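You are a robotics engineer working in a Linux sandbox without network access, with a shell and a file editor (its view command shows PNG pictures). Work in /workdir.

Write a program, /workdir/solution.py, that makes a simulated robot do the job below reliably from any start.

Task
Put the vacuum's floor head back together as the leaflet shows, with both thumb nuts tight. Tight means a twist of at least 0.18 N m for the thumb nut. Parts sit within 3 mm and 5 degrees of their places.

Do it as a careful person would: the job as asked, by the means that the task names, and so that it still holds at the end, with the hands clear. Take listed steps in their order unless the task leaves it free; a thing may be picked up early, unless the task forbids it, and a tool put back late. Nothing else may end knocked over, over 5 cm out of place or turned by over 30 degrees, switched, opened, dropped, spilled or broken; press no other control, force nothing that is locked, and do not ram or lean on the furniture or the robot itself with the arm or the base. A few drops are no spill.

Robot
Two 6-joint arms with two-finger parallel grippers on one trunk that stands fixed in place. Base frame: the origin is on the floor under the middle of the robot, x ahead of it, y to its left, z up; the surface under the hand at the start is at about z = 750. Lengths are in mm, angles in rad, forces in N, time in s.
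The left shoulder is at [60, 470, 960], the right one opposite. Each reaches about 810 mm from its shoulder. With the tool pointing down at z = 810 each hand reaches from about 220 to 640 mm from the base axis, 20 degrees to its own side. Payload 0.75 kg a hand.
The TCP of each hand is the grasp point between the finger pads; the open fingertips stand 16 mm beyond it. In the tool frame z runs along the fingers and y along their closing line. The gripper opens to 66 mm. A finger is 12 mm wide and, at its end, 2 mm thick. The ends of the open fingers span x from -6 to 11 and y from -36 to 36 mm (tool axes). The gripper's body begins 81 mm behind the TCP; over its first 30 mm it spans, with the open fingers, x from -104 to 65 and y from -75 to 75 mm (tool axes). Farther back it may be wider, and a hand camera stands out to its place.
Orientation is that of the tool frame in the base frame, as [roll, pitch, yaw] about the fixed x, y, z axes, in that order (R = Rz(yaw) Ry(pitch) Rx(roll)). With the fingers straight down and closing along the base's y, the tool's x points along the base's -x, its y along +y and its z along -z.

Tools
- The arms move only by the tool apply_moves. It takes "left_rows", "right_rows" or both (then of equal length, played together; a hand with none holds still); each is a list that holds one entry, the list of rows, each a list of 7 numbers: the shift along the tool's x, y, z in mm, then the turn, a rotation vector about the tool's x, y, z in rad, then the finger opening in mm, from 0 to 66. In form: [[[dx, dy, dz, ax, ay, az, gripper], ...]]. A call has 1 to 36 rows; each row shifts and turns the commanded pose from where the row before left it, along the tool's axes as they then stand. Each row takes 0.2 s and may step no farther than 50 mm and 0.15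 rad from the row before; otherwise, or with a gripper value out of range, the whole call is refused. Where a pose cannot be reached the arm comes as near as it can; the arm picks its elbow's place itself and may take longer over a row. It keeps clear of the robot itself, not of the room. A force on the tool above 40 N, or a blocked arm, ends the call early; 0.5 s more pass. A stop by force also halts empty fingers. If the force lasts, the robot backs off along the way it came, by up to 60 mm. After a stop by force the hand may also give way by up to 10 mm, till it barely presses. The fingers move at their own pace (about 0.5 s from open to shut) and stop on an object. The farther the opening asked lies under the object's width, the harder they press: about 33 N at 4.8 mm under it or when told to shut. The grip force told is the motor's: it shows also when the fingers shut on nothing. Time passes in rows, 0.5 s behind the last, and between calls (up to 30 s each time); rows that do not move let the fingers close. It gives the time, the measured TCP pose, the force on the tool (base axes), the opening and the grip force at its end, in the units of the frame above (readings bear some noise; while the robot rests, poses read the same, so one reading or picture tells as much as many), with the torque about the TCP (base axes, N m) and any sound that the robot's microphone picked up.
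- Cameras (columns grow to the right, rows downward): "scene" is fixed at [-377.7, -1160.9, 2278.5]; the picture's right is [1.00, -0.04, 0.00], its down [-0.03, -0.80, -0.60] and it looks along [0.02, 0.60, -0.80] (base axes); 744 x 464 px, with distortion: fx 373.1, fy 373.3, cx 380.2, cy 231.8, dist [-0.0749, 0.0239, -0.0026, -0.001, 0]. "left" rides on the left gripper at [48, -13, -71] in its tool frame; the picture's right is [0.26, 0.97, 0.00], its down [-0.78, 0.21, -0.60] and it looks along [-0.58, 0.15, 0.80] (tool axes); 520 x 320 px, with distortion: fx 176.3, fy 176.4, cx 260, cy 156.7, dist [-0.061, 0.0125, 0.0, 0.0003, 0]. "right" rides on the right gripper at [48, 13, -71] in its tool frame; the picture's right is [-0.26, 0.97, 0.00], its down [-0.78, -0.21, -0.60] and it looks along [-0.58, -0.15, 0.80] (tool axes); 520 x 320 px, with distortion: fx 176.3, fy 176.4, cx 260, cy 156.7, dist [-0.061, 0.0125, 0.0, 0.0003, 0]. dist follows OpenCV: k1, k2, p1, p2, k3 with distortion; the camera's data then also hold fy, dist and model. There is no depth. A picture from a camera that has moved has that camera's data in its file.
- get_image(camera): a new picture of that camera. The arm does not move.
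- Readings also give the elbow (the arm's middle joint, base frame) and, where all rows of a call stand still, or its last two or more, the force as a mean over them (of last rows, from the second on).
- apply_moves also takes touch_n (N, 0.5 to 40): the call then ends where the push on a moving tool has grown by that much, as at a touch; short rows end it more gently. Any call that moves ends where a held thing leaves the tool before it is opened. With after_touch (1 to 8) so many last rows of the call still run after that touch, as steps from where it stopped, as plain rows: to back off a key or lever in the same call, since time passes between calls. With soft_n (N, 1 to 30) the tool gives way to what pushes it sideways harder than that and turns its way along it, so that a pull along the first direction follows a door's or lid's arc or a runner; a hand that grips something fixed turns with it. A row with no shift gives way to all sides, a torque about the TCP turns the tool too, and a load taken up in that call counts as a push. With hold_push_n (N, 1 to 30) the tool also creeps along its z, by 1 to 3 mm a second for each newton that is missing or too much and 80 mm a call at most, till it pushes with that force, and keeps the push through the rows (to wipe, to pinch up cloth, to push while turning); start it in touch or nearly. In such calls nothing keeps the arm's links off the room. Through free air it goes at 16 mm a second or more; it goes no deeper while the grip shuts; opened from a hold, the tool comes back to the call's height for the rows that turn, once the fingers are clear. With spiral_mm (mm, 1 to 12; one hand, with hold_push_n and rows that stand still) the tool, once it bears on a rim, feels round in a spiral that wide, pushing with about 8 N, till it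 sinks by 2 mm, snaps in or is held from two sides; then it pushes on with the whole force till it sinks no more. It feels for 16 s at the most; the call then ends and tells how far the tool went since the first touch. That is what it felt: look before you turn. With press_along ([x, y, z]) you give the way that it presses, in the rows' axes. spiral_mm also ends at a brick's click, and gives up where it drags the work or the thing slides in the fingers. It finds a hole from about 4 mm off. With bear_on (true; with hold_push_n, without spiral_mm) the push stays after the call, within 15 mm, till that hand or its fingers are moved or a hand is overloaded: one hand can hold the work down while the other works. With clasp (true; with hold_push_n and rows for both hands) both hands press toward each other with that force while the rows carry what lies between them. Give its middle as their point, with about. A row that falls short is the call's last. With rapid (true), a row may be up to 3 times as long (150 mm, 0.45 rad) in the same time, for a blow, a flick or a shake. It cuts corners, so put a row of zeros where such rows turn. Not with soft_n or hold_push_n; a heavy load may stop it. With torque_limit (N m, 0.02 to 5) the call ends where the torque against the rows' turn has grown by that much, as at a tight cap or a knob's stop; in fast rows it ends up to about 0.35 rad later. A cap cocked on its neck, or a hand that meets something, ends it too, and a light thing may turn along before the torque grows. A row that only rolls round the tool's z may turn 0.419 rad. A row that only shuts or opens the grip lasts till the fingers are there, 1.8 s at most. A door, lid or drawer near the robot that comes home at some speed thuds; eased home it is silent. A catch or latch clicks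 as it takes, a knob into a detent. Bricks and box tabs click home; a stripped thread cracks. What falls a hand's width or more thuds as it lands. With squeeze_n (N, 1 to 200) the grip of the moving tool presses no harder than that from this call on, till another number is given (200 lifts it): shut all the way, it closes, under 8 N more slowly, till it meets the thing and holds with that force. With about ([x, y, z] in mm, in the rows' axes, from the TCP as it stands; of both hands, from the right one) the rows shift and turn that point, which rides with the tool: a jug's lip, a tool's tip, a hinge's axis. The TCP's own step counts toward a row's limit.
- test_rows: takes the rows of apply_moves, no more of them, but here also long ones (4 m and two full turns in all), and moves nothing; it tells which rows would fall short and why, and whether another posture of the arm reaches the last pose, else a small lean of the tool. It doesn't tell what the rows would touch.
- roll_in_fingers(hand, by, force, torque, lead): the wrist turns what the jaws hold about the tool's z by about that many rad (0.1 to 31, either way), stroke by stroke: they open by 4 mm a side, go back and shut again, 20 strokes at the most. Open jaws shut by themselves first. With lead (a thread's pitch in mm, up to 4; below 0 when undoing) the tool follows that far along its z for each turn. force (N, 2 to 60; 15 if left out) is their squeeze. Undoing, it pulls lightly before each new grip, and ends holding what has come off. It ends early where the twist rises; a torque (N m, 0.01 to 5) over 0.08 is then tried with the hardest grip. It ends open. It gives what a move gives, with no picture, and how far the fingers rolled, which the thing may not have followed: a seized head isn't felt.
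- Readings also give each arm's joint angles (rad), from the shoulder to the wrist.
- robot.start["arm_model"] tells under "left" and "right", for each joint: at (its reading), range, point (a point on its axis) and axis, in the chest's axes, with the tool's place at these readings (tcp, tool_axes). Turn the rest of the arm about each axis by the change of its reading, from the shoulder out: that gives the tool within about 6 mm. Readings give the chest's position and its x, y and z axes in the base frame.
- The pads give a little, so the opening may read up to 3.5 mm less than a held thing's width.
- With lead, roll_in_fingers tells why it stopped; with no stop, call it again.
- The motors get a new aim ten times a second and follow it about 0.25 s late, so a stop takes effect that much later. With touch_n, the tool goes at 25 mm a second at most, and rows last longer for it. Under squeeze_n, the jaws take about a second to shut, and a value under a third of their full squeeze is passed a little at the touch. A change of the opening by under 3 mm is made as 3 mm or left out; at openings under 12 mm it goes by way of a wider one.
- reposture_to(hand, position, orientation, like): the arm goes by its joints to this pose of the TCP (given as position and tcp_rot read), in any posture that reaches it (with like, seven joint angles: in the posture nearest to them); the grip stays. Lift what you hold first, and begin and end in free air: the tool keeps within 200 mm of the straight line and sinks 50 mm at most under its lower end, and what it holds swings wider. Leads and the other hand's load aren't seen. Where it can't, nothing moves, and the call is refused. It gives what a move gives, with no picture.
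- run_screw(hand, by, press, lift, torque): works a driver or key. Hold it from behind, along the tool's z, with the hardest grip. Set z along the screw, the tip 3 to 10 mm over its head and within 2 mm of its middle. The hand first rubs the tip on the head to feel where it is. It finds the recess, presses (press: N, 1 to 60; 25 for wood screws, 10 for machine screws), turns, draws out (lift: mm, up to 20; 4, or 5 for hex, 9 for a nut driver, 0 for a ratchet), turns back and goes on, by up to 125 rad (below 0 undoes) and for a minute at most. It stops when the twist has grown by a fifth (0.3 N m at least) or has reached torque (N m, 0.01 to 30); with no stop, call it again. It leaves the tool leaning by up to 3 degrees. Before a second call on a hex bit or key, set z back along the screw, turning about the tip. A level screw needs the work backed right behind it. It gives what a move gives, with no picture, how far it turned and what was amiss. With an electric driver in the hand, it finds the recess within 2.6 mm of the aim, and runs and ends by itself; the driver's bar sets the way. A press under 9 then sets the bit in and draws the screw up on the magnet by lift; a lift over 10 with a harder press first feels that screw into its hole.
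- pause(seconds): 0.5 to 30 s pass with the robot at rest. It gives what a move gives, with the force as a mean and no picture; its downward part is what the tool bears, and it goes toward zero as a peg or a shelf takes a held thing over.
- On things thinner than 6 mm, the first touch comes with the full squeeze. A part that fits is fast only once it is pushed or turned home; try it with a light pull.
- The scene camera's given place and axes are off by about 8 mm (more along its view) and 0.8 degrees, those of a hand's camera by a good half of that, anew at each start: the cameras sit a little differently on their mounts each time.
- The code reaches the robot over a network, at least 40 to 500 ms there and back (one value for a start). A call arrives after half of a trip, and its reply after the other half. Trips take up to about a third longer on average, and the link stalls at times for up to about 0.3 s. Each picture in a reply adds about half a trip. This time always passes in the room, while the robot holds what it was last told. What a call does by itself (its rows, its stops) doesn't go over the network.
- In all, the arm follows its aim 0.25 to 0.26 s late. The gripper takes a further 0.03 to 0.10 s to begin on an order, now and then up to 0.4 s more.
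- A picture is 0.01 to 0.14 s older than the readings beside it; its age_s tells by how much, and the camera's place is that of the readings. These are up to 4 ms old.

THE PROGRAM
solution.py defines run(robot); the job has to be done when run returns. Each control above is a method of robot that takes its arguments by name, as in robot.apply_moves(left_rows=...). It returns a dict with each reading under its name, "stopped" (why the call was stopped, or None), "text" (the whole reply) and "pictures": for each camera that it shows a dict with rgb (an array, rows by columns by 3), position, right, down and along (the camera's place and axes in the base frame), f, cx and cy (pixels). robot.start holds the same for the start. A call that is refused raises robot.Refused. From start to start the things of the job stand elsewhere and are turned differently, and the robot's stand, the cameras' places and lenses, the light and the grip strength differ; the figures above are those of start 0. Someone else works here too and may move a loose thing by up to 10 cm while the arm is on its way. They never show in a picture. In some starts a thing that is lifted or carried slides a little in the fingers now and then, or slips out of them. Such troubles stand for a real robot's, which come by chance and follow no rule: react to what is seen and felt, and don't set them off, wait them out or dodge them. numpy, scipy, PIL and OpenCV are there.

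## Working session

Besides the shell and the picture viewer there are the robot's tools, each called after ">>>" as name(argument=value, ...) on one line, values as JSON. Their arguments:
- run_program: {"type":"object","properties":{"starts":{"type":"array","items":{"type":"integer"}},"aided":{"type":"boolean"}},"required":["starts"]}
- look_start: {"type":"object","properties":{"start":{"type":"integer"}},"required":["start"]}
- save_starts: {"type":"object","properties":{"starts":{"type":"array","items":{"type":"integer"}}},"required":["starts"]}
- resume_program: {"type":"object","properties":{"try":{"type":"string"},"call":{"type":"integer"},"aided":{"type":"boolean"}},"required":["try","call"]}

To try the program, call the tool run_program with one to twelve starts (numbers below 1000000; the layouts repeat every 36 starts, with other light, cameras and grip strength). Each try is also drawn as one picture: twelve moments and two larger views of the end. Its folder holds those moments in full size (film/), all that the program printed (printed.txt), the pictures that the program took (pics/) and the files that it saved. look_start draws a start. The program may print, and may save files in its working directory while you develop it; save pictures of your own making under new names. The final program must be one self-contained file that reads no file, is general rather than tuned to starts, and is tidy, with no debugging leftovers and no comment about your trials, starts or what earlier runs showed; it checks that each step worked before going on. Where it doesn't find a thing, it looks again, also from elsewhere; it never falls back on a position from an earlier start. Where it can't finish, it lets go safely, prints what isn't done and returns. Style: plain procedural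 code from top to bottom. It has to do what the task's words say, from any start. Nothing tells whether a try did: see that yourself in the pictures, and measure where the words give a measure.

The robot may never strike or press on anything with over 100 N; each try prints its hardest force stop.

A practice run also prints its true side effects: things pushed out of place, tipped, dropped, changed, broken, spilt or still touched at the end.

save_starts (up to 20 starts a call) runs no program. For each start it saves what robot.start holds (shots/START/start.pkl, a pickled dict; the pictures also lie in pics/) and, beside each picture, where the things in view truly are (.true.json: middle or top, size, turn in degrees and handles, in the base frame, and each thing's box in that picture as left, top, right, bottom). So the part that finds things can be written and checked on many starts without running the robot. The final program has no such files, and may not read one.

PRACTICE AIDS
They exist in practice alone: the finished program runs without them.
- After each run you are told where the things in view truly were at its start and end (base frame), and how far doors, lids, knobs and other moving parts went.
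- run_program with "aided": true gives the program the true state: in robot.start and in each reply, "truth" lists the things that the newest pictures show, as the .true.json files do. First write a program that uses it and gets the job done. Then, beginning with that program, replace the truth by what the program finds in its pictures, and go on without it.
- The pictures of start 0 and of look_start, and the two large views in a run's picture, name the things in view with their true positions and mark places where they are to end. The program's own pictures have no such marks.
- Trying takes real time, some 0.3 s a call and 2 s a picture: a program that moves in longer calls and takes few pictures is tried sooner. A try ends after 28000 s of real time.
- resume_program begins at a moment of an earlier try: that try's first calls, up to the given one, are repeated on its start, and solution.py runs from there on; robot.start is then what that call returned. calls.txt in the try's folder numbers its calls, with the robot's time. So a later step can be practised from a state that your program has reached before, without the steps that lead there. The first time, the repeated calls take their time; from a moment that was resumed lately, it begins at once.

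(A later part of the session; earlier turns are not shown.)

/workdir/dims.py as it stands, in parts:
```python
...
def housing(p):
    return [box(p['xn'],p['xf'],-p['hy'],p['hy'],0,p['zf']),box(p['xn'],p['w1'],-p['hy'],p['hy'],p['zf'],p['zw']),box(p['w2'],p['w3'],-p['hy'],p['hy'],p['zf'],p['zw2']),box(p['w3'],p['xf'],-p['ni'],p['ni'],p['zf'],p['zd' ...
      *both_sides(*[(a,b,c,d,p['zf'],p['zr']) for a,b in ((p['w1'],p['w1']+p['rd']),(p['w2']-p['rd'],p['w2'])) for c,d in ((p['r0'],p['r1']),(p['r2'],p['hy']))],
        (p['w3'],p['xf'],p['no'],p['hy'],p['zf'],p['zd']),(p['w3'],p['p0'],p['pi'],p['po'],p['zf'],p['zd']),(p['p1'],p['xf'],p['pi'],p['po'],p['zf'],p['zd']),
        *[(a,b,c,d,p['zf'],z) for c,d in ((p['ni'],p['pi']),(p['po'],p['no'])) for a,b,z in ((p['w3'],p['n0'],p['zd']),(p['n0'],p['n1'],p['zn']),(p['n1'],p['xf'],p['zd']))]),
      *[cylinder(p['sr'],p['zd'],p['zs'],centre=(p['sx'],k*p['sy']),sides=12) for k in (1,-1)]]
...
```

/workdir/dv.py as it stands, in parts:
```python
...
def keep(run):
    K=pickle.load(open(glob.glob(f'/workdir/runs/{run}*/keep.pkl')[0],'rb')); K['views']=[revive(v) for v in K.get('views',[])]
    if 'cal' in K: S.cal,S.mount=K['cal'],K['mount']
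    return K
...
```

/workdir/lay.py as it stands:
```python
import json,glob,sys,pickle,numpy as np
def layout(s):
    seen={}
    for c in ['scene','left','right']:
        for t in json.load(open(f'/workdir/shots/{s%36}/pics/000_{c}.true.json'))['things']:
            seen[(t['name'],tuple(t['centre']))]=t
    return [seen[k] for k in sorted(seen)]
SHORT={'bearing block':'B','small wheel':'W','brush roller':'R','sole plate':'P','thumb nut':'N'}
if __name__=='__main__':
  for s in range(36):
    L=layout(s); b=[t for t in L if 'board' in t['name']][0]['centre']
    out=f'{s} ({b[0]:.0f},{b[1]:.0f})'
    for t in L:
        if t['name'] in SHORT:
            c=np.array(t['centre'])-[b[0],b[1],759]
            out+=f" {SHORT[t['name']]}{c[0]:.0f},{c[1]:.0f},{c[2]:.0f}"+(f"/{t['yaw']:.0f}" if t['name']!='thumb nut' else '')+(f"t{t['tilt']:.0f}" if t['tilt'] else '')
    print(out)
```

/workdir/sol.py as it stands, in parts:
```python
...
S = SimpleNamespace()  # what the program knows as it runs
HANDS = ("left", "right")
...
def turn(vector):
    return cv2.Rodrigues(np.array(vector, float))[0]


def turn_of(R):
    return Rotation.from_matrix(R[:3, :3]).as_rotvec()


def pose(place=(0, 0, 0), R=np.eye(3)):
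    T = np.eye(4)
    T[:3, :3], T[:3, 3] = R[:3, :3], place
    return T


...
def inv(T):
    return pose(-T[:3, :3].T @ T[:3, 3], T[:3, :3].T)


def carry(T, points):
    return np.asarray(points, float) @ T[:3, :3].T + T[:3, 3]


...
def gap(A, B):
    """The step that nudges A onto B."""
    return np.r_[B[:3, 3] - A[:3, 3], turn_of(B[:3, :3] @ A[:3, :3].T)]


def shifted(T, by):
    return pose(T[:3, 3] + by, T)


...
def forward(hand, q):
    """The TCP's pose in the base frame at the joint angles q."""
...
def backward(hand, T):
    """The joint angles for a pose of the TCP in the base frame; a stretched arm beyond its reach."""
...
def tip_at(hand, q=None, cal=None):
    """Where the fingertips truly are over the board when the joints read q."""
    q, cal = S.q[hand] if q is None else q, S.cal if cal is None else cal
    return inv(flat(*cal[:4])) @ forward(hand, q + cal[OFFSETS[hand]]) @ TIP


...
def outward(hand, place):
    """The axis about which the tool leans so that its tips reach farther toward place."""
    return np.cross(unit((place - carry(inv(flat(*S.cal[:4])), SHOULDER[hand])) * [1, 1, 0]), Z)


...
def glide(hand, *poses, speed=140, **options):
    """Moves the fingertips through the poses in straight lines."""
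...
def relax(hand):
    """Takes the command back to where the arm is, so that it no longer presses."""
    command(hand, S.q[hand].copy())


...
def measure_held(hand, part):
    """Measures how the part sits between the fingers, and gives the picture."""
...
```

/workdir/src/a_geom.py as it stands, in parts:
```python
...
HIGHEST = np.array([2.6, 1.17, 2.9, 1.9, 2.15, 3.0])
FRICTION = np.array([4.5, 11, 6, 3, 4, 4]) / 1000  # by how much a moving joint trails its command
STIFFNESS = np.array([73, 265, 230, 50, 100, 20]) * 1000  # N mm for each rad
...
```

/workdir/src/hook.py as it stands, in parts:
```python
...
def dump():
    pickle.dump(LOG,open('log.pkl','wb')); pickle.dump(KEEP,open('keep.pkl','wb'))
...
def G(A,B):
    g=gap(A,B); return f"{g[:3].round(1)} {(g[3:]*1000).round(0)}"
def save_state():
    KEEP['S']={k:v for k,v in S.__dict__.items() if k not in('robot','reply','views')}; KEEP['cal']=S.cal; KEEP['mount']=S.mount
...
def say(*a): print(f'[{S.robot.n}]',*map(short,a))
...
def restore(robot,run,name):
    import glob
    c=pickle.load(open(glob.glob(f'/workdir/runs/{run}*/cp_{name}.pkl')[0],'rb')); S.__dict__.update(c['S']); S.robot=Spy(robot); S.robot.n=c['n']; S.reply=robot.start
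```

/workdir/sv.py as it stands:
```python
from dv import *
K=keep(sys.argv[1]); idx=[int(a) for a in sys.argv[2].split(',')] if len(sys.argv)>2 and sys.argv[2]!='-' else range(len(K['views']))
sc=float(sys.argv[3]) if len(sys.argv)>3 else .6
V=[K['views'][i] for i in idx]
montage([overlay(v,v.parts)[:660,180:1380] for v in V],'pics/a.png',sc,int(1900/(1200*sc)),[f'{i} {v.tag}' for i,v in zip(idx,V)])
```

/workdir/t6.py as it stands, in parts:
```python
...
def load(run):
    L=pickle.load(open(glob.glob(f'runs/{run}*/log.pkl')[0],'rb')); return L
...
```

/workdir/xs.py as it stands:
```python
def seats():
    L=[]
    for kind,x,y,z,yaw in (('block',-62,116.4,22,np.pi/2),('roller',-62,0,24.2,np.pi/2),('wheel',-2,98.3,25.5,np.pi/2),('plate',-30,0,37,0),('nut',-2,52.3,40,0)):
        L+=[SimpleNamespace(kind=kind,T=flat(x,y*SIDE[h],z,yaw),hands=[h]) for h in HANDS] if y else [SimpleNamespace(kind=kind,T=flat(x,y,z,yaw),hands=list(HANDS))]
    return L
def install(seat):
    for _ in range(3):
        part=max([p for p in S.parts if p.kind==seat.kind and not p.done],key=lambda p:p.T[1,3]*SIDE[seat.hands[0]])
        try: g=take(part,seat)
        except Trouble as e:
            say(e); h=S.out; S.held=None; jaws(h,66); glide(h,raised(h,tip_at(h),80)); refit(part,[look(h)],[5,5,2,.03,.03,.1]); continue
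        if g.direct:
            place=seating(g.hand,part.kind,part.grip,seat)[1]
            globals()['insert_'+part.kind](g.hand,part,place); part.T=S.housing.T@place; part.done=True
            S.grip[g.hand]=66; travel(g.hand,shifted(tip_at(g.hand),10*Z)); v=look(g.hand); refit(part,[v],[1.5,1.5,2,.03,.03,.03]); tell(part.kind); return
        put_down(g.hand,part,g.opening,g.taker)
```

>>> resume_program(try="023_start0", call=200, aided=true)

```text
start 0: the program ran to its end; ended at 599 s after 96 calls; force stops 0; side effects: vac sole is still touched; picture: runs/027_start0/film.png
truly, at the start (base frame, mm): bearing block middle [371.0, 345.0, 777.0], turned 52.0 degrees; small wheel middle [303.0, -333.0, 779.0], turned -46.0 degrees; bearing block middle [304.0, 74.0, 777.0], turned 138.0 degrees; small wheel middle [625.0, -118.0, 779.0], turned 130.0 degrees; brush roller middle [575.0, 250.0, 775.0], turned -178.0 degrees; sole plate middle [530.0, -295.0, 774.0], turned -90.0 degrees; thumb nut middle [343.0, -408.0, 765.0], turned -4.0 degrees; thumb nut middle [422.0, -162.0, 765.0], turned 165.0 degrees; floor head housing middle [484.0, 0.0, 781.0], turned -90.0 degrees; vacuum repair board middle [485.0, 0.0, 764.0], turned -90.0 degrees
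truly, at the end (base frame, mm): bearing block middle [398.0, 116.0, 781.0], turned 89.0 degrees; small wheel middle [455.0, -100.0, 785.0], turned -91.0 degrees; bearing block middle [395.0, -117.0, 781.0], turned 89.0 degrees; small wheel middle [458.0, 97.0, 785.0], turned -91.0 degrees; brush roller middle [396.0, 1.0, 783.0], turned 89.0 degrees; sole plate middle [425.0, -2.0, 815.0], turned -91.0 degrees; thumb nut middle [316.0, -408.0, 765.0], turned -4.0 degrees; thumb nut middle [398.0, -163.0, 765.0], turned 165.0 degrees; floor head housing middle [457.0, -1.0, 781.0], turned -91.0 degrees; vacuum repair board middle [462.0, -1.0, 764.0], turned -91.0 degrees; floor head leaflet middle [798.0, -95.0, 883.0], turned -86.0 degrees; dice tower kit board middle [576.0, 0.0, 466.0], turned -90.0 degrees
[200] right [ 0.22  0.   -0.97] 0.11
[202] True
[202]    refit housing [ 0.2 -0.3 -0. ] [-0.  0. -2.] 0.71 615
[204] True
[204]    refit housing [-0.1  0.2  0. ] [-0.  0. -1.] 0.66 523
[206]    refit plate [ 1.1  0.  -0.1] [-1.  8. -0.] 0.81 680
[211] took plate right True [-1.  -0.3 -0.5] [0. 3. 8.] width 29.2
[213]    held plate [-0.3  0.1  0.6] [ 0. -7. -2.] 0.58 470
[215]    held plate [ 0. -0. -0.] [-1. -1.  2.] 0.59 468
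[215] True
CHECKPOINT plate 215
[221] (0 0) [-0.2 -0.2 17.9] [  1.   6. -14.] [ 0.8  1.5 16.1] [  2.   4. -16.] [ 0.9  2.2 15. ] [ 18. -19. -13.]
[222]    held plate [ 0.9 -0.   0.1] [-12.  -3.  -6.] 0.63 469
[231] (1 0) [ 0.9 -0.2 16.7] [-3. -0. -3.] [ 3.4  1.1 16.1] [ 1. -4. -5.] [ 2.1  1.4 15. ] [  8. -24.   2.]
[232]    held plate [ 0.  0. -0.] [-3. -7. -3.] 0.63 472
[242] (-1 0) [-0.7  0.3 18.1] [-6. -2. -4.] [ 2.   1.2 15.7] [  2. -13.   0.] [ 1.1  1.  15. ] [  5. -28.   6.]
[243]    held plate [ 0.   0.  -0.1] [-0. -9. -1.] 0.65 473
[251] (0 1) [ 0.3  0.7 17.8] [-13.  10.  -6.] [ 1.3  2.5 17. ] [-7.  6. -8.] [ 0.1  2.8 15.2] [ 2. -9.  3.]
[252]    held plate [-0.1 -0.   0.1] [ 3. -9. -1.] 0.64 478
[260] (0 -1) [ 0.7 -1.1 18. ] [-4.  3. -2.] [ 0.  -1.5  9. ] [-1.  4. -2.] [ 0.6 -0.4  8.3] [-7.  4. -5.]
[261]    held plate [-0.3  0.4  0.2] [-1.  3. -2.] 0.65 468
[272] (2 0) [ 3.1  1.2 22.1] [  2. -10.  -0.] [ 4.1  2.5 17. ] [  8. -15.   4.] [ 2.5  1.7 15.5] [ 14. -30.  11.]
[273]    held plate [ 0.  -0.3 -0.4] [-10. -12.  -2.] 0.64 502
[285] (0 2) [-0.2  2.2 16.2] [ 4. -6.  8.] [-0.8  1.5 16.5] [ 8. -5. 11.] [ 3.8  1.5 15.3] [ 18. -36.  12.]
[286]    held plate [ 0.1 -0.  -0.4] [-13. -19.  -4.] 0.65 493
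[293] (-2 0) [-2.4 -0.2 18.2] [-10.   7.  -4.] [-1.2  0.9 15.6] [-8.  5. -4.] [-2.   1.  15.1] [-4. -7.  6.]
[294]    held plate [-0.  0. -0.] [ 0. -3.  1.] 0.69 493
```

```bash
cd /workdir && cat > t11.py <<'E'
from dv import *
L=pickle.load(open(glob.glob(f'runs/{sys.argv[1]}*/log.pkl')[0],'rb')); h=sys.argv[2]; a,b=int(sys.argv[3]),int(sys.argv[4])
def T_of(r): return pose(r[h+'_position'],Rotation.from_euler('xyz',r[h+'_tcp_rot']).as_matrix())
C=None
for i,(n,kw,r) in enumerate(L):
    if h+'_position' not in r: continue
    if i<a: C=T_of(r); q=backward(h,C); c=q.copy(); continue
    if i>b: break
    if n!='apply_moves' or h+'_rows' not in kw: continue
    for row in kw[h+'_rows'][0]: C=C@pose(row[:3],turn(row[3:6]))
    c2,q2=backward(h,C),backward(h,T_of(r))
    print(i,len(kw[h+'_rows'][0]),'dcmd',((c2-c)*1000).round().astype(int),'dq',((q2-q)*1000).round().astype(int),'lead',((c2-q2)*1000).round().astype(int),'dp',(forward(h,q2)-forward(h,q))[:3,3].round(1),np.round(r[h+'_ft_force']),r[h+'_grip_width'])
    c,q=c2,q2
print(q)
E
python t11.py 027 right 16 65
```

```text
16 3 dcmd [-10  16 -38  33  21   2] dq [ -3  11 -15  30  11   5] lead [ -7   6 -23   3  10  -3] dp [-2.9  1.8 -3.1] [-6. -9.  0.] 29.2
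17 5 dcmd [ 10  16 -22  -1   8   9] dq [  0  12 -13   2   2   8] lead [  4  10 -32   0  15  -2] dp [ 0.7  1.  -3. ] [-4. -6.  1.] 29.2
18 3 dcmd [ 1  3 -7  0  4  0] dq [ 1  0 -1  0  0  1] lead [  4  13 -39   0  19  -2] dp [-0.5  0.4 -0. ] [ -8. -13.   0.] 29.2
19 4 dcmd [ 0 11 -9  0 -2  0] dq [  1  12 -18  -1   4   2] lead [  3  12 -30   2  13  -4] dp [ 1.   1.7 -1.8] [-12. -17.   1.] 29.2
20 4 dcmd [  0  -7  28  -1 -21   4] dq [  0  -3  10 -10 -19   0] lead [  3   8 -11  10  11   0] dp [ 2.4  0.6 -0.2] [10. 13.  6.] 29.2
21 5 dcmd [  5 -13  52  -4 -37  13] dq [  4 -24  50  -4 -37  14] lead [ 4 19 -9 11 11 -1] dp [-2.9  0.  -0.3] [ 8. 11. 10.] 29.2
23 3 dcmd [-4 11 -6  3  4 -4] dq [ 1  0 -1  0  1  3] lead [ -1  29 -14  14  15  -7] dp [-0.2  0.1  0. ] [ 2.  5. 10.] 29.2
24 5 dcmd [  0 -24 -28   4  39  -8] dq [  0   4 -20  19  44  -9] lead [ -1   1 -22  -1   9  -7] dp [-4.6 -2.2  1.8] [ -7. -11.  -1.] 29.2
25 3 dcmd [-11 -14  29   2 -30 -28] dq [ -7  -9  23   1 -36 -24] lead [ -6  -4 -17  -1  16 -10] dp [ 4.2 -0.1 -1.2] [ 3.  4. -1.] 29.2
26 3 dcmd [-1 -6  6  0  0 -1] dq [ 1  2 -7 -2 15  1] lead [ -7 -11  -4   1   1 -12] dp [-0.6 -1.2  0.7] [-6. -9. -1.] 29.2
27 3 dcmd [ 1  3 -4  0  1  1] dq [ 0 -2  4  0 -2  0] lead [ -6  -7 -12   1   5 -11] dp [-0.2 -0.3 -0.1] [-5. -7. -2.] 29.2
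28 4 dcmd [ -2  16 -17   0   1  -2] dq [ 0  2 -3 -1 -2  0] lead [ -7   7 -26   2   7 -13] dp [ 0.6  0.6 -0.3] [ -8. -11.   0.] 29.2
29 4 dcmd [ 0 12 -6  0 -5  1] dq [ -2   9 -15   0   0  -1] lead [ -5  10 -17   2   2 -11] dp [ 2.5  1.2 -0.5] [-10. -14.   3.] 29.2
30 4 dcmd [  8 -14  29  -3 -13  12] dq [  3  -8  18 -11 -17   2] lead [ 0  4 -6 10  6 -1] dp [-0.1  0.3 -0.1] [ 9. 13.  6.] 29.2
31 5 dcmd [  3  -5  37  -3 -31  10] dq [  3 -14  31  -5 -25   9] lead [ 0 12  1 12  0  0] dp [-1.7  0.1 -0.5] [ 7. 10. 10.] 29.2
33 3 dcmd [-4 11 -6  3  4 -4] dq [ 0 -2  4 -1 -4  0] lead [-5 25 -9 16  8 -4] dp [ 0.   0.1 -0.1] [ 1.  2. 11.] 29.2
34 5 dcmd [ -1 -27 -21   3  33 -10] dq [  0   2 -10  18  24  -5] lead [ -5  -4 -19   1  17 -10] dp [-3.7 -0.4  0.7] [-0.  0. -2.] 29.2
35 4 dcmd [-10  -3 -13  10  20 -14] dq [-12  -2 -11   8  31 -19] lead [ -3  -6 -20   2   6  -5] dp [ 3.2 -6.4  3.5] [ 6.  9. -2.] 29.2
36 7 dcmd [ 15  12  15  -5 -24  21] dq [ 10   2   9  -3 -24  17] lead [  2   4 -14   1   7  -1] dp [-3.2  5.4 -3.4] [ 0. -0.  2.] 29.2
37 5 dcmd [-11   1 -16   3  13 -15] dq [-2  0 -5  0 11 -6] lead [ -7   5 -26   4   9  -9] dp [ 0.5 -1.5  1.2] [-12. -16.  -0.] 29.2
38 3 dcmd [ 0  5 -4  0 -1  0] dq [-1  4 -4  0  0 -1] lead [ -7   6 -26   4   9  -9] dp [ 0.5  0.2 -1.1] [-12. -17.   1.] 29.2
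39 3 dcmd [ 1  1 -8  0  6 -1] dq [  0   4 -13  -1   9   1] lead [ -7   3 -21   5   7 -10] dp [0.6 0.8 1.7] [-6. -9. -0.] 29.2
40 5 dcmd [  0  -2  24  -2 -22   5] dq [ -1  -1  10  -5 -24  -1] lead [-5  2 -8  9  8 -5] dp [ 2.4  0.9 -2.1] [10. 14.  5.] 29.2
41 5 dcmd [10 -6 16 -3 -7 13] dq [ 4 -6 13 -2 -6  7] lead [ 2  2 -5  8  7  1] dp [-2.3  0.1 -0.3] [4. 4. 4.] 29.2
42 5 dcmd [  0   0  25  -2 -25   5] dq [  1 -10  22 -11 -23   0] lead [ 1 12 -2 17  5  6] dp [ 1.  -0.2 -0.1] [ 9. 12. 10.] 29.2
44 3 dcmd [-3 11 -6  3  4 -4] dq [ 0 -2  4  2 -3  1] lead [ -2  25 -11  18  12   1] dp [-0.3 -0.  -0.1] [-5. -7. 10.] 29.2
45 5 dcmd [ -1 -28 -21   6  34 -10] dq [  0   1 -12  22  36  -2] lead [ -4  -3 -20   2  10  -7] dp [-5.5 -1.5  1.3] [-6. -6. -2.] 29.2
46 4 dcmd [-13  40 -49  10  29 -21] dq [ -8  17 -28  10  17 -20] lead [ -9  19 -41   2  22  -8] dp [ 3.5 -0.7 -1.8] [-12. -15.   1.] 29.2
47 4 dcmd [ -1  13 -35   1  21  -5] dq [ -4  17 -33   1  21  -3] lead [ -6  15 -43   3  22 -11] dp [ 2.9 -0.  -0.5] [-12. -17.  -0.] 29.2
48 5 dcmd [ 12   5 -21  -1  18   9] dq [  2   7 -24   1  21   1] lead [  4  13 -39   1  19  -3] dp [-0.5  1.5  2.8] [-11. -18.  -0.] 29.2
49 4 dcmd [  1   6   6  -1 -12   3] dq [ 0  4 -4  0 -7  3] lead [  4  15 -29   1  14  -3] dp [ 0.9  1.7 -0.6] [-2. -4.  3.] 29.2
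50 3 dcmd [ -1 -16  33  -1 -17   2] dq [  3  -6  17  -6 -18   1] lead [  0   5 -13   6  15  -1] dp [-0.7  0.9 -1.2] [10. 15.  4.] 29.2
51 6 dcmd [-10  -9  43  -1 -36  -4] dq [  1 -16  33  -3 -26   2] lead [-11  12  -3   8   5  -7] dp [-0.9 -0.5 -0.2] [ 5. 10.  9.] 29.2
53 3 dcmd [ 5 11 -6  1  4  2] dq [-1  3 -6  2  4  0] lead [-6 20 -3  7  5 -5] dp [ 0.4  0.  -0.1] [ -8. -12.   7.] 29.2
54 5 dcmd [  0 -21 -33   6  42 -10] dq [ 0 -1 -7  9 31 -4] lead [ -6   0 -29   3  16 -11] dp [-3.5 -2.8  1.6] [ -8. -10.  -1.] 29.2
55 3 dcmd [-13 -11  22   4 -19 -10] dq [-13   2  -4   4  -1 -12] lead [ -6 -13  -3   3  -2  -9] dp [ 6.1 -3.7  0.2] [ 3.  4. -2.] 29.2
56 5 dcmd [ 14  12 -15  -2   5  14] dq [ 7  1 -2 -1  4  3] lead [  1  -2 -16   1  -1   2] dp [-3.5  2.3  0.2] [-10. -15.  -0.] 29.2
57 5 dcmd [-11  -2  12   1 -12  -9] dq [-3 -2  3  1 -8 -1] lead [-7 -2 -7  2 -4 -6] dp [ 1.8 -0.1  0.3] [-7. -7.  0.] 29.2
58 5 dcmd [  8   4  12  -3 -15  12] dq [  0   3  24   1 -29   4] lead [  2  -1 -18  -1  10   2] dp [-0.7 -0.5 -9. ] [7. 8. 0.] 29.2
59 4 dcmd [  1   6 -30   1  24  -4] dq [  1   0 -23  -2  26   2] lead [  2   5 -25   2   7  -3] dp [0.6 0.4 6.8] [ -7. -11.   0.] 29.2
60 6 dcmd [  1  15   1  -1 -15   4] dq [ 1 15 -3 -1 -9  1] lead [  2   5 -21   2   1   0] dp [-0.   0.8 -7.6] [-11. -17.   1.] 29.2
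62 3 dcmd [ -4 -11   6  -2   4  -2] dq [0 0 0 0 0 0] lead [ -2  -6 -15   0   5  -2] dp [0.  0.  0.1] [-2. -1. -1.] 29.2
63 5 dcmd [  0 -26 -24   4  37  -9] dq [  0 -13 -10   1  27   0] lead [ -2 -19 -29   3  15 -11] dp [-0.4 -1.  10.2] [ 7.  9. -5.] 29.2
64 3 dcmd [ -7 -10  27  -7 -27 -10] dq [  0  -5   7  -8 -16  -5] lead [ -9 -24 -10   4   3 -16] dp [2.3 0.9 1.4] [12. 17. -4.] 29.2
65 3 dcmd [ 0 -1  9 -1 -8  2] dq [ 0  0 -1  0 -3  0] lead [ -9 -25   0   4  -2 -14] dp [0.5 0.6 0.3] [11. 18. -4.] 29.2
[ 0.96  0.98  0.77 -0.19  1.22  1.03]
```

```bash
cd /workdir && cat > x8.py <<'E'
LOUD=False
def run(robot):
    try:
        restore(robot,'027','plate'); h='right'
        part=S.held; T=S.housing.T@seats()[5].T; rng=np.random.default_rng(1)
        holes=np.array([28,0,-7.]); top=carry(T,holes)+15*Z
        out=np.cross(Z,outward(h,top)); tan=np.cross(Z,out); res=[]
        for k in range(18):
            tilt=(.12,.0,.08)[k%3]; err=np.r_[rng.normal(size=2)*.6,0]
            def at(r,t,z,a=1,w=0):
                R=turn(w*Z)@turn(-tilt*a*Y)@T[:3,:3]
                return pose(top+err+r*out+t*tan+z*Z-R@holes,R)@inv(part.grip)
            def where():
                P=tip_at(h)@part.grip; d=carry(P,holes)-top; return np.array([d@out,d@tan,d[2]]).round(1),(1000*gap(T,P)[3:]).round()
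            glide(h,at(-12,0,14),speed=40); glide(h,at(-8,0,8),speed=20); glide(h,at(-4.5,0,3.5),speed=20); a=where()
            glide(h,at(-2,0,0),at(-1.3,1,-1),at(-.6,-1,-2),at(0,1,-2.5),at(.7,-1,-3),at(1.3,.5,-3.5,.8,.015),at(1.5,0,-4.5,.6,-.015),at(1,0,-5,.4,0),speed=8,free=False); b=where()
            measure_held(h,part); c=where()
            say(tilt,err[:2],*a,'->',*b,c[0][2]); res.append(c[0][2]<-2.5)
            relax(h); glide(h,shifted(tip_at(h),14*Z),speed=30)
        say(np.reshape(res,(-1,3)).sum(0))
    except Exception: traceback.print_exc(file=__import__('sys').stdout)
    save_state(); dump()
E
./mk xs.py x8.py
```

```text
(no output)
```

>>> resume_program(try="027_start0", call=215, aided=true)

```text
start 0: the program ran to its end; ended at 738 s after 126 calls; force stops 0; side effects: vac sole is still touched; picture: runs/028_start0/film.png
truly, at the start (base frame, mm): bearing block middle [371.0, 345.0, 777.0], turned 52.0 degrees; small wheel middle [303.0, -333.0, 779.0], turned -46.0 degrees; bearing block middle [304.0, 74.0, 777.0], turned 138.0 degrees; small wheel middle [625.0, -118.0, 779.0], turned 130.0 degrees; brush roller middle [575.0, 250.0, 775.0], turned -178.0 degrees; sole plate middle [530.0, -295.0, 774.0], turned -90.0 degrees; thumb nut middle [343.0, -408.0, 765.0], turned -4.0 degrees; thumb nut middle [422.0, -162.0, 765.0], turned 165.0 degrees; floor head housing middle [484.0, 0.0, 781.0], turned -90.0 degrees; vacuum repair board middle [485.0, 0.0, 764.0], turned -90.0 degrees
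truly, at the end (base frame, mm): bearing block middle [400.0, 117.0, 781.0], turned 89.0 degrees; bearing block middle [398.0, -116.0, 781.0], turned 89.0 degrees; small wheel middle [460.0, 99.0, 785.0], turned -91.0 degrees; brush roller middle [398.0, 2.0, 783.0], turned 89.0 degrees; sole plate middle [433.0, 6.0, 826.0], turned -92.0 degrees; thumb nut middle [316.0, -408.0, 765.0], turned -4.0 degrees; thumb nut middle [398.0, -163.0, 765.0], turned 165.0 degrees; floor head housing middle [459.0, 0.0, 781.0], turned -91.0 degrees; vacuum repair board middle [462.0, -1.0, 764.0], turned -91.0 degrees; floor head leaflet middle [798.0, -95.0, 883.0], turned -86.0 degrees; dice tower kit board middle [576.0, 0.0, 466.0], turned -90.0 degrees
[220] 0.12 [0.21 0.49] [-2.   0.6  4.2] [   5. -123.    3.] -> [ 1.3 -0.6 -0. ] [ -4. -47.  -3.] -2.80
[227] 0.00 [ 0.2  -0.78] [-3.6 -2.7  3.6] [ 8. -7.  2.] -> [ 2.8 -0.6 -1.6] [ 1. -5.  1.] 2.60
[234] 0.08 [0.54 0.27] [-4.5  0.3  3.7] [ -0. -74.  -7.] -> [ 5.6 -1.   2.9] [ 12. -46.  -5.] 1.00
[241] 0.12 [-0.32  0.35] [-3.5 -0.4  2.5] [  -2. -124.   -6.] -> [3.8 1.3 0.7] [ 10. -50.   5.] 1.60
[248] 0.00 [0.22 0.18] [-4.6  1.   4.7] [ 4. -2.  1.] -> [6.3 0.5 1.8] [14. -9. -0.] -0.00
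[255] 0.08 [0.02 0.33] [-4.1  0.9  3.5] [ -2. -84.   1.] -> [ 4.   1.1 -0.1] [ 13. -33.  -3.] 0.80
[262] 0.12 [-0.44 -0.1 ] [-4.7 -0.2  2.9] [  -3. -124.   -0.] -> [ 1.9 -1.9 -0.1] [  5. -52.  -2.] -1.40
[269] 0.00 [-0.29  0.36] [-3.2  0.6  2.3] [ 2. -5.  4.] -> [ 2.1  1.6 -0.4] [ 8.  1. -6.] 0.80
[276] 0.08 [ 0.02 -0.18] [-3.   0.6  3.7] [  9. -83.   2.] -> [-0.8 -2.4 -5.2] [-12. -35. -10.] -4.6
[283] 0.12 [-0.47 -0.15] [-3.4 -0.2  2.9] [  -2. -124.    1.] -> [-0.6 -1.  -5.6] [ -6. -49.  -3.] -5.7
[290] 0.00 [ 0.   -0.17] [-6.3 -1.6  2.6] [-7.  3. -2.] -> [ 0.7 -1.4 -6.4] [-8.  1. -8.] -6.4
[297] 0.08 [0.78 0.6 ] [-4.1 -0.   4.2] [ -0. -82.  -3.] -> [ 0.8 -1.7 -5.9] [ -8. -22.  -1.] -8.6
[304] 0.12 [-1.63 -1.13] [-5.9  0.7  3.6] [   1. -112.    2.] -> [-0.2 -0.7 -4.8] [ -2. -59.  -2.] -3.7
[311] 0.00 [-0.1  -0.25] [-4.   0.3  3.6] [1. 6. 5.] -> [ 4.4 -1.9  2.8] [ 12. -17.  -8.] 1.70
[318] 0.08 [0.13 0.13] [-3.4  0.2  3.9] [ -1. -78.   2.] -> [ 2.5 -2.2  0.5] [  1. -41.  -6.] 0.90
[325] 0.12 [ 1.27 -0.67] [-3.5 -2.6  4.1] [   2. -118.    0.] -> [ 3.3 -1.5  0.8] [  3. -52.   3.] 0.90
[332] 0.00 [-0.23  1.23] [-2.8  1.   4.5] [ 0.  1. -2.] -> [ 3.7 -0.7  0.8] [-2. -5. -3.] 1.10
[339] 0.08 [0.39 0.4 ] [-5.2 -1.5  2.8] [ -5. -83.   3.] -> [ 3.7 -0.8  0.6] [  2. -32. -11.] 0.30
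[341] [3 1 2]
```

```bash
cd /workdir && cat > t12.py <<'E'
from dv import *
def T_of(r,h): return pose(r[h+'_position'],Rotation.from_euler('xyz',r[h+'_tcp_rot']).as_matrix())
for run in sys.argv[1:]:
  L=pickle.load(open(glob.glob(f'runs/{run}*/log.pkl')[0],'rb'))
  for h in HANDS:
    C=T_of(L[0][2],h); c=q=backward(h,C); rows=[]; s=np.zeros(6); tq=[]
    for n,kw,r in L[1:]:
        if n!='apply_moves' or h+'_rows' not in kw: continue
        cs=[c]
        for row in kw[h+'_rows'][0]: C=C@pose(row[:3],turn(row[3:6])); cs.append(backward(h,C))
        if r['stopped'] or 'out of reach' in r['text']: C=T_of(r,h); c=q=backward(h,C); s=np.zeros(6); continue
        c2,q2=cs[-1],backward(h,T_of(r,h)); cs=np.array(cs)
        s2=s.copy()
        for j in range(6):
            k=[i for i in range(len(cs)) if abs(cs[-1,j]-cs[i,j])>.025]
            s2[j]=np.sign(cs[-1,j]-cs[k[-1],j]) if k else 0
        J=np.array([gap(forward(h,q2),forward(h,q2+1e-4*e))/1e-4 for e in np.eye(6)])
        tau=-J@np.r_[np.array(r[h+'_ft_force'])/1000,r[h+'_torque']]
        rows.append((s2,c2-q2,tau,q2)); c,q,s=c2,q2,s2
    if len(rows)<10: continue
    sg,lead,tau,Q=[np.array(x) for x in zip(*rows)]
    out=[]
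    for j in range(6):
        m=sg[:,j]!=0
        if m.sum()<8: out.append('-'); continue
        g=np.array([[np.sin(a[1]),np.cos(a[1]),np.sin(a[1]+a[2]),np.cos(a[1]+a[2])] for a in Q[m]]) if j in(1,2) else np.zeros((m.sum(),0))
        A=np.c_[sg[m,j],np.ones(m.sum()),g]; x=np.linalg.lstsq(A,lead[m,j],rcond=None)[0]; y=np.linalg.lstsq(A,tau[m,j],rcond=None)[0]
        out.append(f'{x[0]*1e3:5.1f}±{np.std(A@x-lead[m,j])*1e3:4.1f} t{y[0]:.2f}±{np.std(A@y-tau[m,j]):.2f}')
    print(run,h[0],len(rows),' | '.join(out))
E
python t12.py 023 016_start2 016_start5 016_start10 016_start17 020_start1 020_start25 027
```

```text
023 l 73   3.6± 1.9 t0.32±0.16 |  15.2± 4.6 t1.63±1.23 |   9.5± 6.7 t1.79±1.40 | - |   3.7± 8.3 t-0.33±1.25 |   3.5± 5.1 t0.10±0.04
023 r 89   4.6±11.1 t0.48±0.91 |  14.4± 4.2 t0.87±1.39 |   7.6± 8.5 t2.44±2.29 |   4.0±13.0 t0.19±0.53 |   1.0± 7.4 t-0.44±1.77 |   2.8± 4.6 t0.10±0.05
016_start2 l 11   3.3± 1.4 t0.24±0.30 |   6.7± 5.4 t-0.85±0.75 |   4.6± 9.2 t2.92±1.20 | - |  -3.2±10.9 t-1.00±2.50 |   5.5± 3.4 t0.09±0.02
016_start2 r 54   6.1± 3.7 t0.38±0.24 |  12.1± 4.7 t-0.26±0.91 |  11.6± 7.5 t3.46±0.65 | - |   1.4± 5.6 t-2.15±0.91 |   6.3± 3.9 t0.12±0.03
016_start5 l 11   4.7± 1.7 t0.20±0.28 |  11.8± 1.1 t-1.03±0.34 |   7.0± 1.4 t3.85±0.32 | - |   0.0± 4.2 t-1.27±2.31 |   3.1± 2.9 t0.12±0.03
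016_start5 r 53   4.1± 3.1 t0.31±0.28 |  11.1± 4.1 t-0.22±0.64 |   6.7± 7.6 t2.38±1.36 | - |  -0.6± 7.1 t-1.84±1.34 |   4.1± 4.5 t0.13±0.03
016_start10 l 11   5.0± 3.5 t0.40±0.32 |  10.3± 2.3 t-0.38±0.67 |   2.4± 5.3 t2.46±1.27 | - |  -1.3±15.1 t-1.00±2.24 |   7.6± 3.8 t0.11±0.03
016_start10 r 53   3.8± 2.8 t0.17±0.28 |  12.8± 4.5 t-0.38±0.64 |   7.0± 5.1 t2.96±1.05 | - |   0.2± 4.6 t-1.33±1.56 |   3.9± 4.3 t0.09±0.04
016_start17 l 11   1.9± 2.2 t0.11±0.32 |  11.4± 3.5 t-0.99±0.38 |   6.3± 6.6 t4.27±0.31 | - |  -1.1± 7.0 t-0.62±2.73 |   5.4± 4.3 t0.08±0.02
016_start17 r 53   3.7± 2.3 t0.35±0.21 |  13.0± 4.4 t-0.77±1.12 |   7.6± 9.1 t3.81±0.84 | - |   1.3± 5.6 t-1.57±2.30 |   2.6± 4.2 t0.08±0.04
020_start1 l 87   4.3± 1.6 t0.21±0.21 |  12.7± 6.0 t1.08±1.56 |   7.7± 7.3 t1.86±1.70 |   0.4± 3.0 t-0.10±0.12 |   2.5± 5.8 t-0.87±1.61 |   5.9± 3.0 t0.11±0.03
020_start25 l 93   4.6± 2.4 t0.42±0.29 |  13.3± 2.6 t0.50±1.13 |   6.3± 4.1 t2.33±1.17 |   2.4± 2.9 t-0.04±0.13 |   0.8± 5.4 t-0.92±1.81 |   6.2± 3.4 t0.07±0.03
027 r 83 - |  11.2± 4.3 t0.45±1.47 |  11.7± 6.5 t3.73±1.70 | - |   4.5± 6.4 t-1.18±2.02 | -
```

```bash
cd /workdir && sed -i 's/FRICTION = np.array(\[4.5, 11, 6, 3, 4, 4\])/FRICTION = np.array([4.3, 12.5, 7.5, 2.5, 2.5, 4.5])/' src/a_geom.py && cat > x8.py <<'E'
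LOUD=False
def run(robot):
    try:
        restore(robot,'027','plate'); h='right'
        part=S.held; T=S.housing.T@seats()[5].T; rng=np.random.default_rng(1)
        mid=carry(T,(28,0,-7.))+15*Z
        out=np.cross(Z,outward(h,mid)); tan=np.cross(Z,out); res=[]
        for k in range(15):
            tilt,side=((.14,0),(.12,.05),(.0,0))[k%3]; err=np.r_[rng.normal(size=2)*.6,0]
            holes=np.array([28,-52.3*(side>0),-7.]); top=carry(T,holes)+15*Z
            def at(r,t,z,a=1,w=0,b=1):
                R=turn(w*Z)@turn(-tilt*a*Y+side*b*X)@T[:3,:3]
                return pose(top+err+(r+.5*min(z,0))*out+t*tan+z*Z-R@holes,R)@inv(part.grip)
            def where():
                P=tip_at(h)@part.grip; d=carry(P,holes)-top; return np.array([d@out,d@tan,d[2]]).round(1),(1000*gap(T,P)[3:]).round()
            glide(h,at(-12,0,14),speed=40); glide(h,at(-6,0,4),speed=20); a=where(); tr=[]
            for r in (-3,-1.5,0,1.5,3):
                glide(h,at(r-.75,2.5,-3),at(r,-2.5,-3.5),speed=8,free=False); b=where(); tr.append(b[0])
                if b[0][2]<-2: break
            if b[0][2]<-2: glide(h,at(r,0,-6,.5,.02,.3),at(r,0,-8,.3,-.02,0),at(r,0,-9,0,.015,0),at(r,0,-11,0,0,0),speed=8,free=False); b=where()
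            g=part.grip; v=measure_held(h,part)
            say(tilt,side,a[0],*tr,'->',*b,G(g,part.grip)); res.append(b[0][2]<-6); part.grip=g
            relax(h); glide(h,shifted(tip_at(h),18*Z),speed=30)
        say(np.reshape(res,(-1,3)).sum(0))
    except Exception: traceback.print_exc(file=__import__('sys').stdout)
    save_state(); dump()
E
./mk xs.py x8.py
```

```text
(no output)
```

>>> resume_program(try="027_start0", call=215, aided=true)

```text
start 0: the program ran to its end; ended at 719 s after 103 calls; force stops 0; side effects: vac sole is still touched; picture: runs/029_start0/film.png
truly, at the start (base frame, mm): bearing block middle [371.0, 345.0, 777.0], turned 52.0 degrees; small wheel middle [303.0, -333.0, 779.0], turned -46.0 degrees; bearing block middle [304.0, 74.0, 777.0], turned 138.0 degrees; small wheel middle [625.0, -118.0, 779.0], turned 130.0 degrees; brush roller middle [575.0, 250.0, 775.0], turned -178.0 degrees; sole plate middle [530.0, -295.0, 774.0], turned -90.0 degrees; thumb nut middle [343.0, -408.0, 765.0], turned -4.0 degrees; thumb nut middle [422.0, -162.0, 765.0], turned 165.0 degrees; floor head housing middle [484.0, 0.0, 781.0], turned -90.0 degrees; vacuum repair board middle [485.0, 0.0, 764.0], turned -90.0 degrees
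truly, at the end (base frame, mm): bearing block middle [400.0, 117.0, 781.0], turned 89.0 degrees; small wheel middle [458.0, -97.0, 785.0], turned -91.0 degrees; bearing block middle [398.0, -116.0, 781.0], turned 89.0 degrees; small wheel middle [460.0, 99.0, 785.0], turned -91.0 degrees; brush roller middle [399.0, 2.0, 783.0], turned 90.0 degrees; sole plate middle [447.0, 15.0, 812.0], turned -90.0 degrees; thumb nut middle [316.0, -408.0, 765.0], turned -4.0 degrees; thumb nut middle [398.0, -163.0, 765.0], turned 165.0 degrees; floor head housing middle [459.0, 0.0, 781.0], turned -91.0 degrees; vacuum repair board middle [462.0, -1.0, 764.0], turned -91.0 degrees; floor head leaflet middle [798.0, -95.0, 883.0], turned -86.0 degrees; dice tower kit board middle [576.0, 0.0, 466.0], turned -90.0 degrees
[221] 0.14 0 [-4.7  1.3  7.1] [-4.4  0.6 -1.1] [-2.3 -1.6 -3.5] -> [ -5.5  -1.7 -13.9] [ 8. -9. -4.] [-1.   0.2  0.2] [0. 7. 0.]
[229] 0.12 0.05 [-6.  -2.5  7.1] [-3.6  0.4 -1.5] [-3.7 -0.1 -2.5] -> [ -4.6  -0.5 -10.2] [ 4. -6.  3.] [-1.  -0.   0.1] [-4. 11.  0.]
[237] 0.00 0 [-5.3 -0.5  7.8] [-0.8  1.7  0.5] [-3.1 -1.3 -6.2] -> [-3.1 -1.2 -7.7] [  4. -12.   5.] [-1.  -0.   0.4] [ -1. -11.   2.]
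[244] 0.14 0 [-5.4  0.7  7.2] [-3.8  0.7 -2.3] -> [-5.  -0.1 -9.9] [  5. -16.  10.] [-0.7  0.1  0.1] [-0. -2.  5.]
[254] 0.12 0.05 [-5.5  1.3  7.2] [-1.7  0.4  1. ] [-1.7 -0.6  0.8] [-0.9 -0.4  0.1] [-0.4 -0.8 -0.3] [ 2.  -1.1 -1.4] -> [ 2.  -1.1 -1.4] [  46. -126.   -1.] [-0.6  0.4 -0.3] [31.  7.  4.]
[264] 0.00 0 [-4.4 -0.4  5.3] [-3.1 -1.1  1.5] [-0.7 -2.1  1.2] [1.7 1.  1.4] [ 2.6 -0.1  1.3] [ 4.2 -0.7  1.4] -> [ 4.2 -0.7  1.4] [ 8. -9.  5.] [-0.7  0.1 -0.2] [ -2. -13.  11.]
[272] 0.14 0 [-5.3  0.3  5.4] [-3.6  2.6 -0.8] [-1.  -1.8 -2.1] -> [ -4.8  -2.4 -10. ] [ 4. -7.  6.] [-1.1  0.4  0.2] [ -0. -20.   9.]
[282] 0.12 0.05 [-6.1  0.8  6.4] [-2.   0.   1.2] [-1.  -1.1  0.9] [-0.5 -1.7  0.7] [ 3.  -1.7  1.1] [ 3.5 -2.1 -0.2] -> [ 3.5 -2.1 -0.2] [  42. -132.   12.] [-0.6  0.5  0.1] [ 27. -30.  10.]
[292] 0.00 0 [-4.5 -1.4  6.5] [-2.7 -2.5  3.3] [-1.3 -3.6  3.3] [ 0.1 -4.   3.4] [ 1.3 -3.9  3.2] [ 2.9 -4.   3.6] -> [ 2.9 -4.   3.6] [ 10. -16.   9.] [-0.6  0.1  0. ] [ -2. -43.  12.]
[302] 0.14 0 [-5.5  1.4  7.8] [-4.   1.  -0.1] [-3.   1.2 -0.3] [-2.   1.  -0.2] [ 1.6  2.8 -0.4] [3.4 1.3 0.4] -> [3.4 1.3 0.4] [   6. -148.    5.] [-0.7  0.7 -0. ] [  3. -31.  10.]
[312] 0.12 0.05 [-5.9  0.3  6.9] [-2.9 -0.6  3.3] [-2.6 -0.7  3. ] [-1.1 -1.3  1.3] [ 0.2 -1.6  1. ] [ 2.3 -2.   1.4] -> [ 2.3 -2.   1.4] [  52. -132.    9.] [-0.5  0.1  0.8] [ 43. -60.   9.]
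Traceback (most recent call last):
  File "solution.py", line 1259, in run
    glide(h,at(r-.75,2.5,-3),at(r,-2.5,-3.5),speed=8,free=False); b=where(); tr.append(b[0])
    ~~~~~^^^^^^^^^^^^^^^^^^^^^^^^^^^^^^^^^^^^^^^^^^^^^^^^^^^^^^^
  File "solution.py", line 224, in glide
    raise Trouble(f"the {hand} arm cannot reach far enough")
<run_path>.Trouble: the right arm cannot reach far enough
```

```bash
cd /workdir && python sv.py 029 0,1,2,3,4,5 .5; cat > t13.py <<'E'
from dv import *
K=keep(sys.argv[1]); S.cal=K['S']['cal']; S.mount=K['S']['mount']
print(K['S']['housing'].T[:3,3])
for v in K['views']:
    print(v.tag,v.located,v.parts[0].T[:3,3],(turn_of(v.parts[0].T)*1000).round(),'tip vs final cal',gap(tip_at(v.hand,v.q),v.tip)[:3])
E
python t13.py 029; python t13.py 027
```

```text
[-3.16  1.04  0.  ]
221 held plate 0.62 True [-34.36  -2.22  38.23] [ 8. -2. -6.] tip vs final cal [15.57 15.75 -5.12]
229 held plate 0.63 True [-34.52  -2.37  41.93] [8. 6. 2.] tip vs final cal [15.87 16.41 -5.12]
237 held plate 0.63 True [-33.17  -2.32  43.89] [  5. -23.   2.] tip vs final cal [15.7  16.6  -5.15]
244 held plate 0.61 True [-33.8   -5.06  42.12] [  7. -16.  11.] tip vs final cal [17.53 14.8  -4.84]
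254 held plate 0.64 True [-32.58  -5.67  50.2 ] [  23. -116.  -10.] tip vs final cal [16.16  7.36 -4.55]
264 held plate 0.62 True [-28.77  10.99  52.51] [  8. -19. -23.] tip vs final cal [16.31 14.7  -5.41]
272 held plate 0.60 True [-33.76  -5.12  42.6 ] [  7. -27.  -2.] tip vs final cal [16.06 13.2  -4.73]
282 held plate 0.65 True [-42.87  -4.41  52.16] [  21. -165.  -44.] tip vs final cal [ 2.99  5.98 -3.03]
292 held plate 0.61 True [-14.71   7.45  53.21] [  7. -55.  28.] tip vs final cal [16.02 13.49 -4.98]
302 held plate 0.63 True [-36.83  -1.36  50.91] [   6. -187.  -12.] tip vs final cal [11.22  6.27 -2.56]
312 held plate 0.64 True [-41.59  -5.15  54.35] [  15. -193.  -42.] tip vs final cal [ 0. -0.  0.]
[-3.16  1.04  0.  ]
202 refit housing 0.71 True [-3.1   0.82  0.  ] [-0.  0. -2.] tip vs final cal [-0.01  0.65  0.41]
204 refit housing 0.66 True [-3.16  1.04  0.  ] [-0.  0. -3.] tip vs final cal [-0.32  0.82  0.49]
206 refit plate 0.81 True [  46.1  -294.96   14.88] [-1.  8. -0.] tip vs final cal [-0.26  0.24 -0.42]
213 held plate 0.58 True [  42.89 -295.34   73.17] [-2. 12. -4.] tip vs final cal [-0.08  0.22 -0.42]
215 held plate 0.59 True [-29.76  -3.25  60.66] [-14. -24.   7.] tip vs final cal [-0.57 -3.02 -0.49]
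222 held plate 0.63 True [-30.92   4.42  52.36] [  4. -22. -21.] tip vs final cal [-0.26 -2.04 -0.28]
232 held plate 0.63 True [-30.47   2.88  52.04] [  4. -31.  -3.] tip vs final cal [-0.3  -1.4  -0.34]
243 held plate 0.65 True [-32.03   2.5   51.88] [  4. -37.   1.] tip vs final cal [-0.   -1.14 -0.25]
252 held plate 0.64 True [-33.08   4.22  52.46] [  3. -19.  -1.] tip vs final cal [-0.15 -0.8  -0.26]
261 held plate 0.65 True [-32.94   1.63  45.65] [-7.  8. -9.] tip vs final cal [-0.26 -0.25 -0.05]
273 held plate 0.64 True [-30.55   2.38  52.13] [  3. -43.   5.] tip vs final cal [-0.21 -0.37 -0.26]
286 held plate 0.65 True [-29.07   2.36  51.8 ] [  3. -55.   4.] tip vs final cal [-0.12 -0.35 -0.15]
294 held plate 0.69 True [-35.14   2.4   52.3 ] [-5. -9.  2.] tip vs final cal [ 0. -0.  0.]
```

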